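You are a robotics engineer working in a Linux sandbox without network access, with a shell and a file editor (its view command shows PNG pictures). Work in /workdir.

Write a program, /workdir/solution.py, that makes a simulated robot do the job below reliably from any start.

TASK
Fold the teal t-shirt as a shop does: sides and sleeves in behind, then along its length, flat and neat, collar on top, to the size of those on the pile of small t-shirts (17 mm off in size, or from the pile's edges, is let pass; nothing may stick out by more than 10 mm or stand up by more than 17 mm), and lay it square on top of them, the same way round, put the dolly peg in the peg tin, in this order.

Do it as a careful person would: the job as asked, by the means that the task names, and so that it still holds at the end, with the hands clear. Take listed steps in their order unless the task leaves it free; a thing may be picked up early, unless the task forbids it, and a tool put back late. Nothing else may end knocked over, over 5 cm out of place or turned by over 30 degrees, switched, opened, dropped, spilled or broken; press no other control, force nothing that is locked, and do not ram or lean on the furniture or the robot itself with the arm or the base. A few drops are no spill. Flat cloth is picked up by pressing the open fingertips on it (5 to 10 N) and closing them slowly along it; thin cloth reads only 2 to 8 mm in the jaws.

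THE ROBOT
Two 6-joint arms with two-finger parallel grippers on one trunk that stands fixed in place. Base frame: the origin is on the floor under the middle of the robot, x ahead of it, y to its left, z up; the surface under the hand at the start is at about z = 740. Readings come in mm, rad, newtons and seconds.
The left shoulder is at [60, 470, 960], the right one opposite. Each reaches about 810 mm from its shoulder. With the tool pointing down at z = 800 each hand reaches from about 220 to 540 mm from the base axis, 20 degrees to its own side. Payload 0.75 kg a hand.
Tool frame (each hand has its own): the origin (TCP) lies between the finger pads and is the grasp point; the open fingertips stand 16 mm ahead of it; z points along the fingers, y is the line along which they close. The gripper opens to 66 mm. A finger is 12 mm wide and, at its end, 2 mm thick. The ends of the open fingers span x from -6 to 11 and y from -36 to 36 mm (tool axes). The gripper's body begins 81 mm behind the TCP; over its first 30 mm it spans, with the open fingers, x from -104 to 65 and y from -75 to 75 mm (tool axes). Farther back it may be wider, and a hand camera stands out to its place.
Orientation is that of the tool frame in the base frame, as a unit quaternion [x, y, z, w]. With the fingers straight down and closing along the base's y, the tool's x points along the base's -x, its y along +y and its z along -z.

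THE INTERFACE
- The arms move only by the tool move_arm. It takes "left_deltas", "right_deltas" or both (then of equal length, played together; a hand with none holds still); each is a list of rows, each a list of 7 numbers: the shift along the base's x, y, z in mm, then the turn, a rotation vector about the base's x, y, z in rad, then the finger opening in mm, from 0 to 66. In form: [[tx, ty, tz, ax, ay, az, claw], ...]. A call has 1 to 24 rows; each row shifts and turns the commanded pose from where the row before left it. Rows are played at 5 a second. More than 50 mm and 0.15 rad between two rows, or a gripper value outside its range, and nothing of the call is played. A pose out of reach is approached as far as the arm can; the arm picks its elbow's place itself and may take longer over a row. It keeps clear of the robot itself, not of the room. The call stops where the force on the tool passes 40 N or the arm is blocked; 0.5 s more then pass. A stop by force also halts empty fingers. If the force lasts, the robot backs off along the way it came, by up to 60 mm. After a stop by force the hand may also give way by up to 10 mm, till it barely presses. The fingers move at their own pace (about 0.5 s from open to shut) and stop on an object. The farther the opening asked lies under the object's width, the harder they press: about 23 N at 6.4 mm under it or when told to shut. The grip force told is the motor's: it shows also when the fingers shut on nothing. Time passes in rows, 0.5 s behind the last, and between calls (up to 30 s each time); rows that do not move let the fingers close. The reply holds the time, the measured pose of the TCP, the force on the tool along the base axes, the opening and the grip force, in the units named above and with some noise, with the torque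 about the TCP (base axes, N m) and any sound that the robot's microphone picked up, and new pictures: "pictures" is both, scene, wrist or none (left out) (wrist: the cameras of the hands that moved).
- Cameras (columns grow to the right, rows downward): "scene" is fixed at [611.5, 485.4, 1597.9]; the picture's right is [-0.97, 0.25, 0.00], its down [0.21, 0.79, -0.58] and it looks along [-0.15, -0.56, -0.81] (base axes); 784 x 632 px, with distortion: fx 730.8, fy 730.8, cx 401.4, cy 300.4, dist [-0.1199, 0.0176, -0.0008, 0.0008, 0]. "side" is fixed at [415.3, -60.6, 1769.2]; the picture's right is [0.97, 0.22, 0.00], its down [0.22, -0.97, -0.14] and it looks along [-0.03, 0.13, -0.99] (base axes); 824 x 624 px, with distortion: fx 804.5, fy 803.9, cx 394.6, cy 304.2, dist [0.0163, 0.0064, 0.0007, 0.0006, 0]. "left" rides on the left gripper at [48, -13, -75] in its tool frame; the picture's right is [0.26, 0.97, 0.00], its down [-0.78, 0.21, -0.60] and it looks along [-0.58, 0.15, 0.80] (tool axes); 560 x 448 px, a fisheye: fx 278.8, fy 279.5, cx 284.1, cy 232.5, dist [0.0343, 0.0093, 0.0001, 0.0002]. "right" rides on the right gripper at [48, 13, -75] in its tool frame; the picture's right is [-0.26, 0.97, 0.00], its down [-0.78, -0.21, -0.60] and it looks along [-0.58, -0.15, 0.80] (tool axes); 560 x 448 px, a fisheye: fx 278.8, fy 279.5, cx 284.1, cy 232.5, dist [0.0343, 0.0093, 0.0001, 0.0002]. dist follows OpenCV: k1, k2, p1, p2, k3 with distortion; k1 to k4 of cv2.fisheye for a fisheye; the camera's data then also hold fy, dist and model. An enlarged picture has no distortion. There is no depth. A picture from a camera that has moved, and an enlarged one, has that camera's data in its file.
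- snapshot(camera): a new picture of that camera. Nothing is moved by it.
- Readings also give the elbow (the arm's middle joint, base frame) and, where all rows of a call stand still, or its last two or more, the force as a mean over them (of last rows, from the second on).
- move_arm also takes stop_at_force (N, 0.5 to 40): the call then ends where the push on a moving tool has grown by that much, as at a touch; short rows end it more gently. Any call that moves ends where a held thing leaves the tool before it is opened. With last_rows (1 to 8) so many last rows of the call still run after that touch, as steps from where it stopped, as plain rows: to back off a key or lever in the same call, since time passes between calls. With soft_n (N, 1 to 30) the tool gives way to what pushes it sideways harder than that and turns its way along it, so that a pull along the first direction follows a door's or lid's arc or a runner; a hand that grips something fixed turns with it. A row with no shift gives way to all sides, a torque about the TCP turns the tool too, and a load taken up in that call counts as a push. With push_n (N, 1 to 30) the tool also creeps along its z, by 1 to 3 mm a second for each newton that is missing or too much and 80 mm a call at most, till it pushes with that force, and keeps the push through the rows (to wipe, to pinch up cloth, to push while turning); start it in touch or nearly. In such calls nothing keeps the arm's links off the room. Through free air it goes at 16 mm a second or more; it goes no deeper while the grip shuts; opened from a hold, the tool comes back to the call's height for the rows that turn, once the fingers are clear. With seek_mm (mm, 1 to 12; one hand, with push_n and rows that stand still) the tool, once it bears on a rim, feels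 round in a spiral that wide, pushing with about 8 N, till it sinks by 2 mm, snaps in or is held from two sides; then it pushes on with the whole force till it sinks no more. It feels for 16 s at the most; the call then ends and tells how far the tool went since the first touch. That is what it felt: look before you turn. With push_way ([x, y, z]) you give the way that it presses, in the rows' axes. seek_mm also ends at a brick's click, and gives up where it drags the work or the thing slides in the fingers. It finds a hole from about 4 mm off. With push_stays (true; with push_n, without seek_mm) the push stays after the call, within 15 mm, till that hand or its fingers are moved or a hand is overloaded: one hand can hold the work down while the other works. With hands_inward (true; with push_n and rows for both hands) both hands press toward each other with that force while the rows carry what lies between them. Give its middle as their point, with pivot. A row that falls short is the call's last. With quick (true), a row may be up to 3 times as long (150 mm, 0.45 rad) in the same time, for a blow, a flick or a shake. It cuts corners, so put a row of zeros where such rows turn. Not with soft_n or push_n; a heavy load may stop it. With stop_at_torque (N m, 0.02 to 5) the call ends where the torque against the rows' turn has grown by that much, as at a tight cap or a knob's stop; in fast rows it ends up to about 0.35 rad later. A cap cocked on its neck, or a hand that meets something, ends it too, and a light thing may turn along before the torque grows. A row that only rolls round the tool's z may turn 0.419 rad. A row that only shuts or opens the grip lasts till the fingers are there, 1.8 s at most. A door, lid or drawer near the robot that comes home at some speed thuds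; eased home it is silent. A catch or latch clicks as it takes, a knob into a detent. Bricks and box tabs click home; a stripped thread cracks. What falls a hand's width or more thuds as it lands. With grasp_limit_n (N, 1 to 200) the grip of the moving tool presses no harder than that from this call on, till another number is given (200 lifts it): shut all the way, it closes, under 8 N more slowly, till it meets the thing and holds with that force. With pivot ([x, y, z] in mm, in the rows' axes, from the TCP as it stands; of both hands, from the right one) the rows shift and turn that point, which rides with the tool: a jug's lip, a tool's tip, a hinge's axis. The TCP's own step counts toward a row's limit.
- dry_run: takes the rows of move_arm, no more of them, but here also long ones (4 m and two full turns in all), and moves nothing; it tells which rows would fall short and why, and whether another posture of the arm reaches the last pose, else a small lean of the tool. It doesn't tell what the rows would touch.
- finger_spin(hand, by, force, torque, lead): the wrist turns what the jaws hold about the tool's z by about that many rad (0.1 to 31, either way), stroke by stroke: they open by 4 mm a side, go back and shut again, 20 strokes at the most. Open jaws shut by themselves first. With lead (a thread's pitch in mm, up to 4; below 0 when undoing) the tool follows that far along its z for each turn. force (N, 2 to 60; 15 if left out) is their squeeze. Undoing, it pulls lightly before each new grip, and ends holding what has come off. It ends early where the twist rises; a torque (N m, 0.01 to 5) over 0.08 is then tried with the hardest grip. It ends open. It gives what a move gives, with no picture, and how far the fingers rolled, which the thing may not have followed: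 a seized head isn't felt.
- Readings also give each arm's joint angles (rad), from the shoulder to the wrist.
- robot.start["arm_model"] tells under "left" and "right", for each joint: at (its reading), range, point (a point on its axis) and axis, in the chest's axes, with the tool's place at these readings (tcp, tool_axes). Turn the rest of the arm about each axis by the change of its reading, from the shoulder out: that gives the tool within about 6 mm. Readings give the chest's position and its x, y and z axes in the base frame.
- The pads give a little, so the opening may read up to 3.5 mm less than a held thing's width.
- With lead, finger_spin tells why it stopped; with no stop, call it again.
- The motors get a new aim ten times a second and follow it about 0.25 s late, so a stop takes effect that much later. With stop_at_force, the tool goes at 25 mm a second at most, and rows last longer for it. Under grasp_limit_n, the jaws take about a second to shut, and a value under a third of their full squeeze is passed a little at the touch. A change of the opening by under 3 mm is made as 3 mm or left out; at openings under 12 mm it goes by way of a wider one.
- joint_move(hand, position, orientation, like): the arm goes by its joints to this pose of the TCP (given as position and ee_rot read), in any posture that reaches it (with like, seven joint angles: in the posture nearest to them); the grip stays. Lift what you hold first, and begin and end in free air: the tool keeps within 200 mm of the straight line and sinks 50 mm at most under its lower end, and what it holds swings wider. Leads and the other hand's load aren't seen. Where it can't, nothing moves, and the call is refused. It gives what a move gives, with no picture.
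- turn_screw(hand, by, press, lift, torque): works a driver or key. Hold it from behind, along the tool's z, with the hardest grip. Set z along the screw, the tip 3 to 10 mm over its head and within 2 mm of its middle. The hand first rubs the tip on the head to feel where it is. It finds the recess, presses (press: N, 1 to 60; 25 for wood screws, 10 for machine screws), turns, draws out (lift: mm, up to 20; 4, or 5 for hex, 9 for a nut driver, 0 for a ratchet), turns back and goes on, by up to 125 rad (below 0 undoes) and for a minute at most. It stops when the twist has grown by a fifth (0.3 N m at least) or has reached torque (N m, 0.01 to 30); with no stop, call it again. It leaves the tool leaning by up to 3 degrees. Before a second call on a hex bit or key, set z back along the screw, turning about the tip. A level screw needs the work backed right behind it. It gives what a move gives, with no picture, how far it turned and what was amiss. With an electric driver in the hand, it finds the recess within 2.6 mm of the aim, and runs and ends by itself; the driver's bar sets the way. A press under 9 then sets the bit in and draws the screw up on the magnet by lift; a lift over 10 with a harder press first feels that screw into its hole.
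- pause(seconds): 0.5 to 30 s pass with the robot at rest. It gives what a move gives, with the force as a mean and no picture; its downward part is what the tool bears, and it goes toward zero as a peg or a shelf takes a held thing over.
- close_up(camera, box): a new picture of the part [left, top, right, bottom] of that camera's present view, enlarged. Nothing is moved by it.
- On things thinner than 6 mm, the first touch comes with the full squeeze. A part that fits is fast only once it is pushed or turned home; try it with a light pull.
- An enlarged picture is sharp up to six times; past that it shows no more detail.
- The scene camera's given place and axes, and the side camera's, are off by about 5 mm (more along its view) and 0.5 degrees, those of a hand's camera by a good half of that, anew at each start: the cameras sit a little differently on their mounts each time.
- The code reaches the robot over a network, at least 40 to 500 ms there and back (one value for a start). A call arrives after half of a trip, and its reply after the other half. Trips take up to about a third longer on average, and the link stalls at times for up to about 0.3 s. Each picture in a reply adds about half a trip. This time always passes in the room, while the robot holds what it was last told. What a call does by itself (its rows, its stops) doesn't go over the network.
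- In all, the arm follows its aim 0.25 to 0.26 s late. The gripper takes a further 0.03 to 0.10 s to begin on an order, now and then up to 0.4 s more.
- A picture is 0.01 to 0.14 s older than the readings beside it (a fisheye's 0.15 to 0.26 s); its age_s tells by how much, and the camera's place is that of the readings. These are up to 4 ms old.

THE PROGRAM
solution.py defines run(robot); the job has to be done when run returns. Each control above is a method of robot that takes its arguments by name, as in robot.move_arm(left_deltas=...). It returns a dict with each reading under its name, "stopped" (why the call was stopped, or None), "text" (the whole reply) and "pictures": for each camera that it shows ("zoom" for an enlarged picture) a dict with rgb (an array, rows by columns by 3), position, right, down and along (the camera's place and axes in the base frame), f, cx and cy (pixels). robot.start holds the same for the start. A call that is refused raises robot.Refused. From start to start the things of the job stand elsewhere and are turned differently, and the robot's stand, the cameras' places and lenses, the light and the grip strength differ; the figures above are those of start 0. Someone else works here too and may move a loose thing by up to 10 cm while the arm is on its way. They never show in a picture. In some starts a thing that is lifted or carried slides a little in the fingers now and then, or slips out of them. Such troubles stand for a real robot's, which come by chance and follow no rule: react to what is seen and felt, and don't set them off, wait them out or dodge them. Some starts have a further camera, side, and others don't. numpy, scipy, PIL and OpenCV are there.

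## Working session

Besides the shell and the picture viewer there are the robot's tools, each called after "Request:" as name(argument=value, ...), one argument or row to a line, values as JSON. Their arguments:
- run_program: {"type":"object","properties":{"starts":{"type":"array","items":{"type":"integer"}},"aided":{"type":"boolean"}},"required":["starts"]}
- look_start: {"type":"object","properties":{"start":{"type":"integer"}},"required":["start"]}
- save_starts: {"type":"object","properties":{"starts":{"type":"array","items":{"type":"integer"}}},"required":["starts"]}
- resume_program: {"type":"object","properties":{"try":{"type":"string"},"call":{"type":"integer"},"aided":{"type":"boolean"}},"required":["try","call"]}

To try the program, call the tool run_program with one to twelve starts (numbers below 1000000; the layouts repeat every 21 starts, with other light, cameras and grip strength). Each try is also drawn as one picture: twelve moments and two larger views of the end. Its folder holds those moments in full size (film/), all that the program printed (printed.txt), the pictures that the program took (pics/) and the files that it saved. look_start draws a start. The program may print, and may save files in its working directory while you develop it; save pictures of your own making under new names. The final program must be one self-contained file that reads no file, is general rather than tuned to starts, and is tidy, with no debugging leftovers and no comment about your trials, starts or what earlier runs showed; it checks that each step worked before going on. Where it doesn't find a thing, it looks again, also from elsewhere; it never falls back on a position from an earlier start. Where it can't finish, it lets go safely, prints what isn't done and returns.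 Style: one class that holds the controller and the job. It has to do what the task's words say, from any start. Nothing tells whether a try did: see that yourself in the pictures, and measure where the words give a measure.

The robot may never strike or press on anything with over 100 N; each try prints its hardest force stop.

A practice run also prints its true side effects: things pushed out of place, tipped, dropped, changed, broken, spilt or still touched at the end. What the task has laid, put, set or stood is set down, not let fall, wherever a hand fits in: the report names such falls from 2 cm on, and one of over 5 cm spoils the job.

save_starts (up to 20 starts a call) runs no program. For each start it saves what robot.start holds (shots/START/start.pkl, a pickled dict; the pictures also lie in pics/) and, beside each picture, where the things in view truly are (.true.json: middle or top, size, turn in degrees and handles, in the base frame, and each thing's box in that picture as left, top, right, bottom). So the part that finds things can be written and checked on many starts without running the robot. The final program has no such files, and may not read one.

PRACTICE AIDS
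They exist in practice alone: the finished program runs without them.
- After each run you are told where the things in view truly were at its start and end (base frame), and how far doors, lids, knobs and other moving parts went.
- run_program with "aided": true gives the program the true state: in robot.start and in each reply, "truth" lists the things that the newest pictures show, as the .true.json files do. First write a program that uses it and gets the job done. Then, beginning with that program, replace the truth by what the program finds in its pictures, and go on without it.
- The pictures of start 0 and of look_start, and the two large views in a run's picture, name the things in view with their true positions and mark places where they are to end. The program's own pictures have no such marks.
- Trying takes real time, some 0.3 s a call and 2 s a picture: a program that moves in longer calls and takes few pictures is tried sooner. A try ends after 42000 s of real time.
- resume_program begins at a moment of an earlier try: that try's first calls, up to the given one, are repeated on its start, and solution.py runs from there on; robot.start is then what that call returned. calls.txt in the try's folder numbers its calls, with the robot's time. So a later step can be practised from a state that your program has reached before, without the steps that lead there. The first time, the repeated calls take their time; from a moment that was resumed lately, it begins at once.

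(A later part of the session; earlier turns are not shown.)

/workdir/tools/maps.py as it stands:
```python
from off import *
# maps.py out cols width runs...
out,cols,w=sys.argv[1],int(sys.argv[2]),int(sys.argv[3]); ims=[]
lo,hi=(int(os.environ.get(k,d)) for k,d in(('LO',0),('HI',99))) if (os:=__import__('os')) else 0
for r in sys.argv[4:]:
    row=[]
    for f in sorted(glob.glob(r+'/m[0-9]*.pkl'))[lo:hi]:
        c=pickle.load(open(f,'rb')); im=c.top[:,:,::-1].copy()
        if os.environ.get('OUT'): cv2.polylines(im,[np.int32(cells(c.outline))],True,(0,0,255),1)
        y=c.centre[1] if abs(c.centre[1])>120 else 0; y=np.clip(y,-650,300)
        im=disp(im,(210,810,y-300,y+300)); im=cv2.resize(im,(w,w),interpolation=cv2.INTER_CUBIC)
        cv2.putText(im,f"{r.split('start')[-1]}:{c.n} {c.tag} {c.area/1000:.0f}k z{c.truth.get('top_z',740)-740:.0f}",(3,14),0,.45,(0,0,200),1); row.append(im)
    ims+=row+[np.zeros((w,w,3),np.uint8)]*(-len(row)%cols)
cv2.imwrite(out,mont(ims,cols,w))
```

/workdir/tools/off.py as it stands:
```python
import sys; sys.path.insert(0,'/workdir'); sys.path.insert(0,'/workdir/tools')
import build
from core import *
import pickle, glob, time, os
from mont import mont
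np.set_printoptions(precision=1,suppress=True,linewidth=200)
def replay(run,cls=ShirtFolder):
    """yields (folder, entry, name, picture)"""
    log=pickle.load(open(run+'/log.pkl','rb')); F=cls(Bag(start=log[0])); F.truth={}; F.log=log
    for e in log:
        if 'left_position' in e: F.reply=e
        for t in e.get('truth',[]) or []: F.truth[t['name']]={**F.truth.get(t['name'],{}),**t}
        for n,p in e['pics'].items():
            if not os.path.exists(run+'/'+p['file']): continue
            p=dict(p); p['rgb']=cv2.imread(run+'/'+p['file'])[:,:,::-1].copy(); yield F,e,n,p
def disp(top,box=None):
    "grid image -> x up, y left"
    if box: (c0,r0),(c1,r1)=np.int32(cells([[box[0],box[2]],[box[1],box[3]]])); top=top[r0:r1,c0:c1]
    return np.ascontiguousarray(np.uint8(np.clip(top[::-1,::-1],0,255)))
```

View /workdir/a.png

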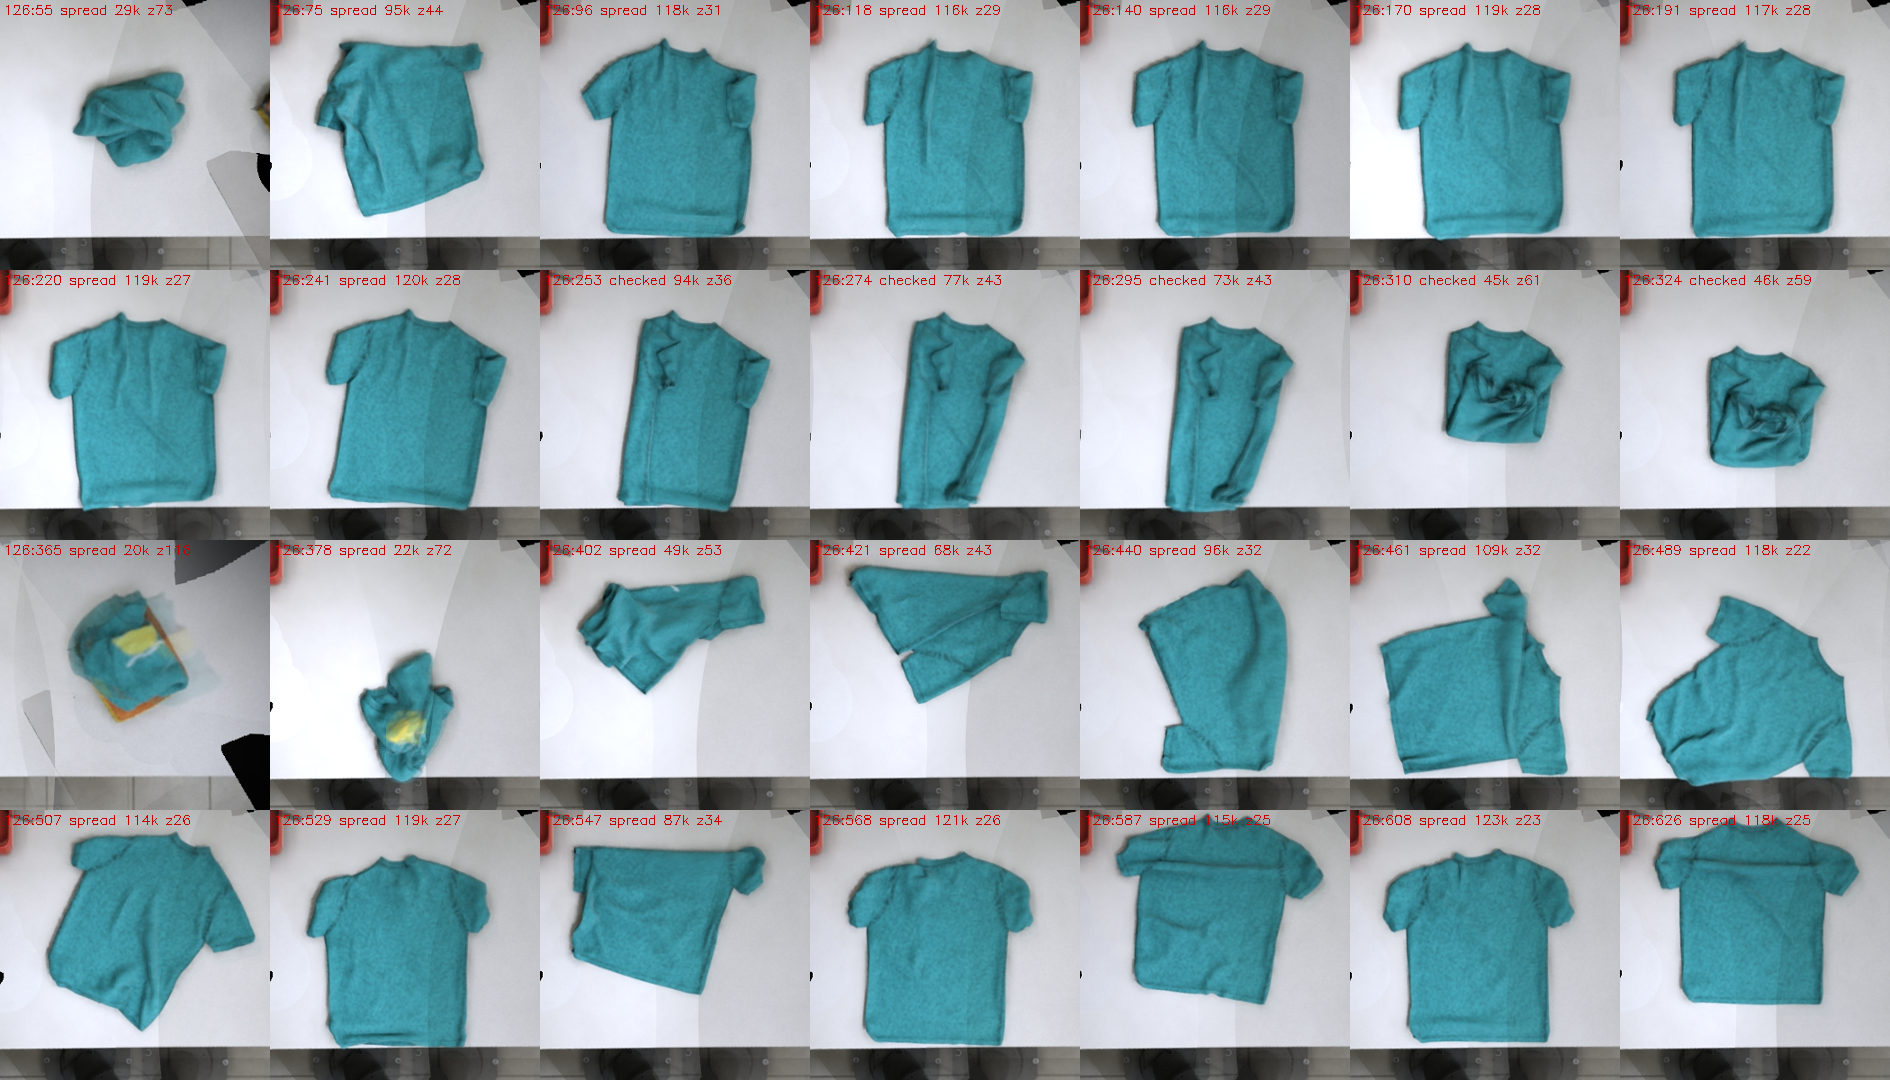

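View /workdir/b.png

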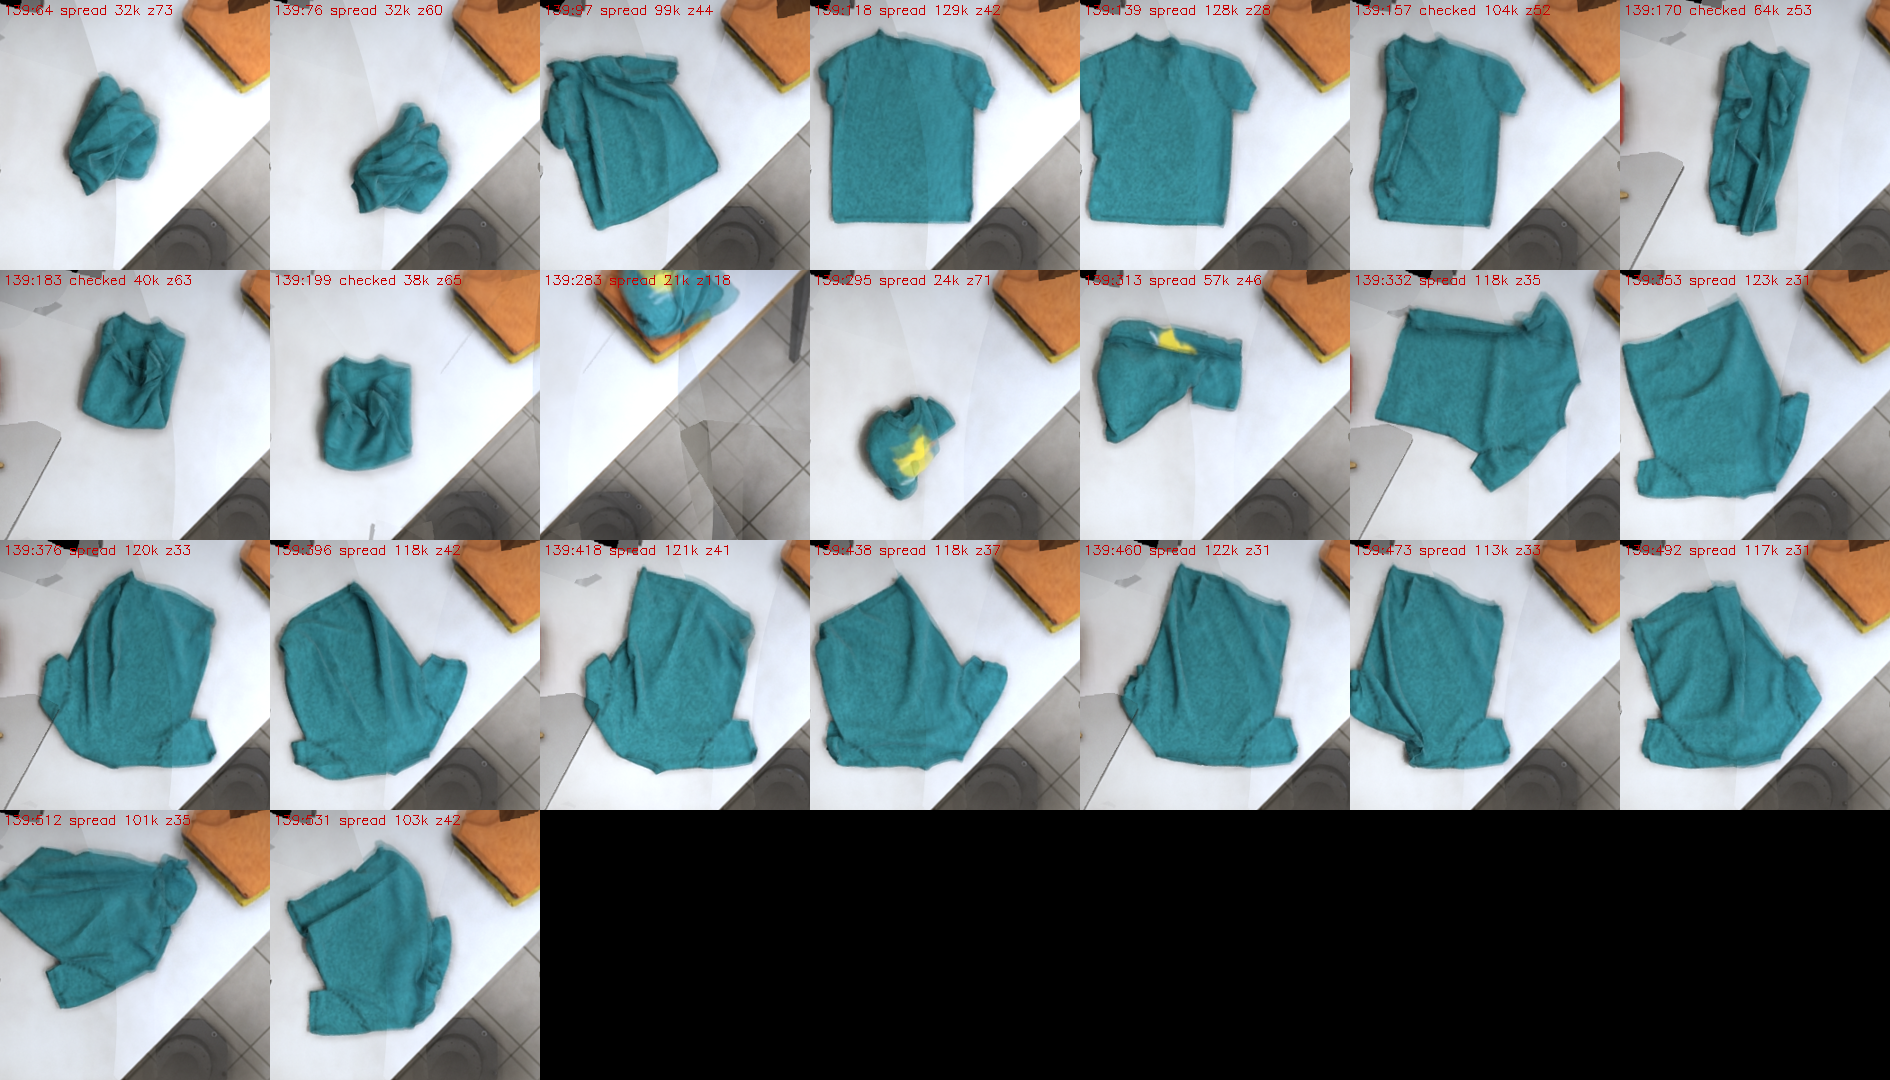

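```bash
cd /workdir; rm -f a.png b.png; python tools/maps.py a.png 7 270 runs/042_start127 runs/042_start138 runs/042_start140; python tools/maps.py b.png 7 270 runs/042_start131; for s in 127 131; do grep -E "^FIT|SIDES|^SQ|STACK|LAYBY|==|!!" runs/042_start$s/out.txt | sed 's/np.float64//g; s/array//g' | cut -c1-120 | sed 's/\[\[.*//' | head -60; done
```

```text
==  spread n=61 area=32560 hid=0.02 duck=0 
FIT [ 311.2 -166.2] -68.3 0.231 [ 72.3 -98.7] [333.1  85.5] size [260.8 184.3] sleeve 0.0
LAYBY [([ 355.5, -226.4]), ([ 489.2, -452.1])] True [((10.4), 262), ((15.3), 237), ((18.2), 211)]
==  spread n=78 area=42712 hid=0.00 duck=0 
FIT [377.7 -99.7] -92.4 0.303 [  43.3 -103.5] [337.5 136.7] size [294.2 240.2] sleeve 0.0
LAYBY [([ 310.7, -140.8]), ([ 339.5, -435.9])] True [((5.8), 290), ((6.1), 251), ((8.4), 291)]
==  spread n=98 area=58820 hid=0.00 duck=0 
FIT [387.2 -31.2] 5.2 0.383 [  98.5 -191.8] [315.9 183.1] size [217.4 374.9] sleeve 1852.0
LAYBY [([499.3, 128.8]), ([ 522.7, -175.2])] False [((2.4), 314), ((4.5), 305), ((5.5), 274)]
==  spread n=120 area=124592 hid=0.00 duck=0 
FIT [244.5 -27.2] -1.2 0.706 [   4.9 -207.2] [436.4 224.9] size [431.5 432. ] sleeve 5564.0
LAYBY [([544.9, 159.9]), ([252.5, 105.4])] False [((2.8), 264), ((5.4), 298), ((6.8), 287)]
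==  spread n=141 area=124820 hid=0.00 duck=0 
FIT [236.9 -40.1] 15.6 0.804 [  -6.1 -222. ] [442.3 208.2] size [448.4 430.1] sleeve 4436.0
LAYBY [([655.9, 102.4]), ([ 613.5, -164.8])] True [((3.1), 271), ((3.4), 305), ((5.8), 259)]
    !! ['left hand out of reach, approached as far as the arm can: row 4 (row 4: joint 2 at its end (1 is at the shoulde
==  spread n=159 area=123132 hid=0.00 duck=0 
FIT [294.   28.2] -3.0 0.760 [ -14.1 -203.6] [406.5 198.9] size [420.6 402.5] sleeve 676.0
LAYBY [([282. ,  69.9]), ([ 344.9, -169.9])] False [((1.2), 294), ((3.1), 307), ((3.7), 339)]
==  spread n=179 area=126608 hid=0.00 duck=0 
FIT [249.9 -10.2] 5.6 0.782 [  -5.9 -213.6] [432.9 224.7] size [438.8 438.3] sleeve 3388.0
    !! ['left hand out of reach, approached as far as the arm can: row 3 (row 3: joint 2 at its end (1 is at the shoulde
    !! ['left hand out of reach, approached as far as the arm can: row 1 (row 1: joint 2 at its end (1 is at the shoulde
==  turn_round n=206 area=87188 hid=0.20 duck=0 
LAYBY [([297. , -21.5]), ([568.7,  -9.5])] False [((1.8), 272), ((3.1), 324), ((3.2), 286)]
==  spread n=225 area=123836 hid=0.00 duck=0 
FIT [253.4  17.4] 0.3 0.873 [  -0.1 -182.2] [406.3 196.9] size [406.4 379.1] sleeve 2928.0
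==  spread n=246 area=126040 hid=0.00 duck=0 
FIT [257.6   2.7] 3.8 0.889 [   0.3 -183.8] [409.4 199.1] size [409.1 382.9] sleeve 3476.0
==  spread n=266 area=125816 hid=0.00 duck=0 
FIT [254.9   0.4] 2.9 0.887 [   0.1 -182.9] [407.9 194.9] size [407.8 377.8] sleeve 3640.0
==  checked n=278 area=102540 hid=0.00 duck=0 
FIT [244.8  13.5] 4.5 0.904 [  -2.2 -202.2] [410.8  97.6] size [413.  299.9]
   SIDES [94.4 89.2] in old frame [110.  112.9]
==  checked n=290 area=66568 hid=0.00 duck=0 
FIT [230.6  -4. ] 5.9 0.860 [  4.9 -89.4] [413.1  89.4] size [408.2 178.8]
   SIDES [83.  85.2] [-79.9 -87.1] in old frame [69.3 78.4] [-97. -92.]
SQ [230.7  -5.1] 6.1 [  4.8 -89. ] [413.2  90. ] size [408.5 178.9] width 170.1
==  checked n=305 area=39668 hid=0.00 duck=0 
FIT [512.   25.6] 10.3 0.881 [-111.2  -94.6] [126.9  91.3] size [238.1 185.9]
==  checked n=319 area=40788 hid=0.00 duck=0 
FIT [485.7 -24.7] -3.1 0.885 [-111.8  -90.5] [139.7  91.9] size [251.5 182.4]
SQ [485.7 -25. ] -2.9 [-111.8  -90. ] [139.5  91.8] size [251.3 181.7] width 175.7
    !! ['right hand out of reach, approached as far as the arm can: row 6 (row 6: joint 6 at its end (1 is at the should
STACK True [ 1.4 -1.2  1.6  0. ]
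FIT [ 369.3 -684.5] 0.8 0.908 [-111.8  -92.5] [111.7  89.9] size [223.5 182.4]
FIT [ 370.9 -676.9] -2.5 0.921 [-111.2  -93.5] [111.8  89. ] size [223.  182.5]
FIT [ 371.8 -686.4] -9.0 0.911 [-115.3  -90.8] [112.9  90.5] size [228.2 181.3]
FIT [ 371.8 -680.3] -5.3 0.913 [-112.3  -92.6] [115.6  92.6] size [227.9 185.1]
FIT [ 373.2 -681.8] -5.4 0.908 [-115.7  -92.7] [116.   91.3] size [231.7 183.9]
==  spread n=57 area=33260 hid=0.00 duck=0 
FIT [  34.1 -186.2] 6.6 0.277 [ 195.  -141.2] [383.3 118.2] size [188.2 259.4] sleeve 0.0
LAYBY [([336. , -32.3]), ([ 396.3, -284.2])] True [((11.7), 259), ((17.2), 210), ((18.2), 237)]
==  spread n=79 area=103880 hid=0.00 duck=0 
FIT [307.4 -53.1] 16.8 0.735 [   7.4 -205.7] [395.5 191.5] size [388.1 397.2] sleeve 2188.0
LAYBY [([278.2,  72.4]), ([ 424.1, -158. ])] False [((2.7), 290), ((4.2), 295), ((4.4), 273)]
==  spread n=101 area=128852 hid=0.01 duck=0 
FIT [245.9  -2.6] -4.5 0.887 [  -1.3 -195.8] [422.4 219.8] size [423.8 415.5] sleeve 3692.0
==  spread n=122 area=128060 hid=0.00 duck=0 
FIT [243.4  -7. ] -3.5 0.888 [  -1.9 -202.9] [418.5 207. ] size [420.3 409.9] sleeve 4932.0
==  spread n=144 area=129220 hid=0.00 duck=0 
FIT [246. -28.] -1.1 0.897 [  -2.6 -204.6] [421.  207.7] size [423.6 412.3] sleeve 5152.0
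==  checked n=157 area=102084 hid=0.00 duck=0 
FIT [236.  -19.4] 0.6 0.905 [   2.5 -217.4] [425.9  92.1] size [423.4 309.5]
   SIDES [89.6 90.2] in old frame [ 99.1 110.2]
==  checked n=170 area=74176 hid=0.00 duck=0 
FIT [229.4 -30.9] 0.4 0.911 [ -0.4 -97.3] [424.5  98.5] size [425.  195.8]
   SIDES [87.  97.5] [ -81.5 -100.7] in old frame [75.8 85. ] [ -95.4 -112.3]
SQ [229.4 -34.4] 1.0 [  0.4 -97.5] [425.   97.9] size [424.6 195.4] width 190.2
==  checked n=185 area=42916 hid=0.00 duck=0 
FIT [528. -24.] -2.4 0.854 [-113.4 -105.8] [120.4  95.7] size [233.9 201.5]
==  checked n=203 area=42996 hid=0.00 duck=0 
FIT [487.8 -20.4] -0.6 0.859 [-111.9 -105.6] [121.8  94.1] size [233.7 199.7]
SQ [487.8 -25.9] 0.4 [-112.  -100.1] [122.5 100.2] size [234.5 200.3] width 194.4
STACK True [ 1.9 -1.2  1.6  0. ]
FIT [ 522.  -658.2] 20.2 0.905 [-111.   -89.3] [110.7 102.2] size [221.7 191.4]
FIT [ 522.7 -658. ] 22.1 0.920 [-113.3  -89.1] [115.4 100.6] size [228.7 189.7]
FIT [ 522.8 -658. ] 22.0 0.919 [-113.2  -89.2] [115.3 100.6] size [228.5 189.8]
FIT [ 522.8 -657.7] 22.1 0.919 [-113.5  -89.3] [115.9 100. ] size [229.3 189.3]
==  spread n=270 area=33816 hid=0.00 duck=2190 
==  spread n=287 area=31624 hid=0.00 duck=1327 
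FIT [208.6  36.4] -16.3 0.224 [ 55.1 -93.9] [325.4 105.6] size [270.4 199.4] sleeve 0.0
LAYBY [([254. ,  -6.5]), ([523.4, -44. ])] True [((8.4), 254), ((10.8), 229), ((11.1), 228)]
==  spread n=311 area=51512 hid=0.01 duck=0 
FIT [458.7 134.9] -30.5 0.364 [  40.6 -173. ] [345.8 161.5] size [305.2 334.5] sleeve 24.0
LAYBY [([631.6, 219.9]), ([ 659.8, -183.8])] True [((5.8), 248), ((6.6), 303), ((10.0), 358)]
==  spread n=332 area=88096 hid=0.00 duck=0 
FIT [353.4 -22.6] 2.0 0.582 [  45.4 -222.1] [346.4 247.1] size [301.  469.2] sleeve 6524.0
LAYBY [([394.2, 120.1]), ([ 498.6, -167.6])] False [((4.5), 306), ((5.7), 315), ((8.2), 272)]
==  spread n=353 area=122724 hid=0.00 duck=0 
FIT [240.3   6.4] -7.4 0.804 [   0.6 -186.6] [448.  190.4] size [447.4 376.9] sleeve 2272.0
==  spread n=376 area=118008 hid=0.01 duck=0 
FIT [237.9 -56.1] 4.7 0.734 [  -1.6 -229.3] [434.1 207.8] size [435.7 437.1] sleeve 2552.0
LAYBY [([549.9, 177.9]), ([228.6,  51.6])] False [((4.4), 345), ((4.7), 249), ((7.3), 235)]
==  spread n=395 area=125100 hid=0.01 duck=0 
FIT [239.4  49.5] -6.8 0.695 [   1.2 -226.1] [434.4 198.2] size [433.3 424.3] sleeve 5152.0
LAYBY [([557.7, 209.4]), ([653.4, -77.7])] True [((1.4), 307), ((3.2), 303), ((5.5), 339)]
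==  spread n=414 area=132856 hid=0.00 duck=0 
FIT [303.8  52.2] -21.3 0.728 [ -11.6 -203.1] [445.3 212.9] size [456.9 416. ] sleeve 6048.0
LAYBY [([246.2, -64.1]), ([ 502.6, -235.4])] False [((0.8), 303), ((4.6), 308), ((7.4), 297)]
==  spread n=436 area=129820 hid=0.01 duck=0 
FIT [244.2 -31.1] -1.8 0.797 [  -6.1 -214.5] [441.8 203.6] size [447.9 418.2] sleeve 2920.0
==  turn_round n=455 area=82580 hid=0.00 duck=0 
LAYBY [([579.4,   9. ]), ([274.1, -18.3])] False [((0.4), 296), ((1.3), 307), ((3.9), 255)]
==  spread n=477 area=116152 hid=0.00 duck=0 
FIT [242.8  -5.6] -5.7 0.822 [   2.5 -182.7] [416.1 172.3] size [413.6 354.9] sleeve 1964.0
==  spread n=500 area=127204 hid=0.00 duck=0 
FIT [253.3  16.2] -2.3 0.892 [  -1.2 -188.6] [421.  181.8] size [422.3 370.3] sleeve 3204.0
==  checked n=513 area=101160 hid=0.00 duck=0 
FIT [246.3   8.3] 3.0 0.904 [  -4.  -206.2] [427.6 100.8] size [431.6 307. ]
```

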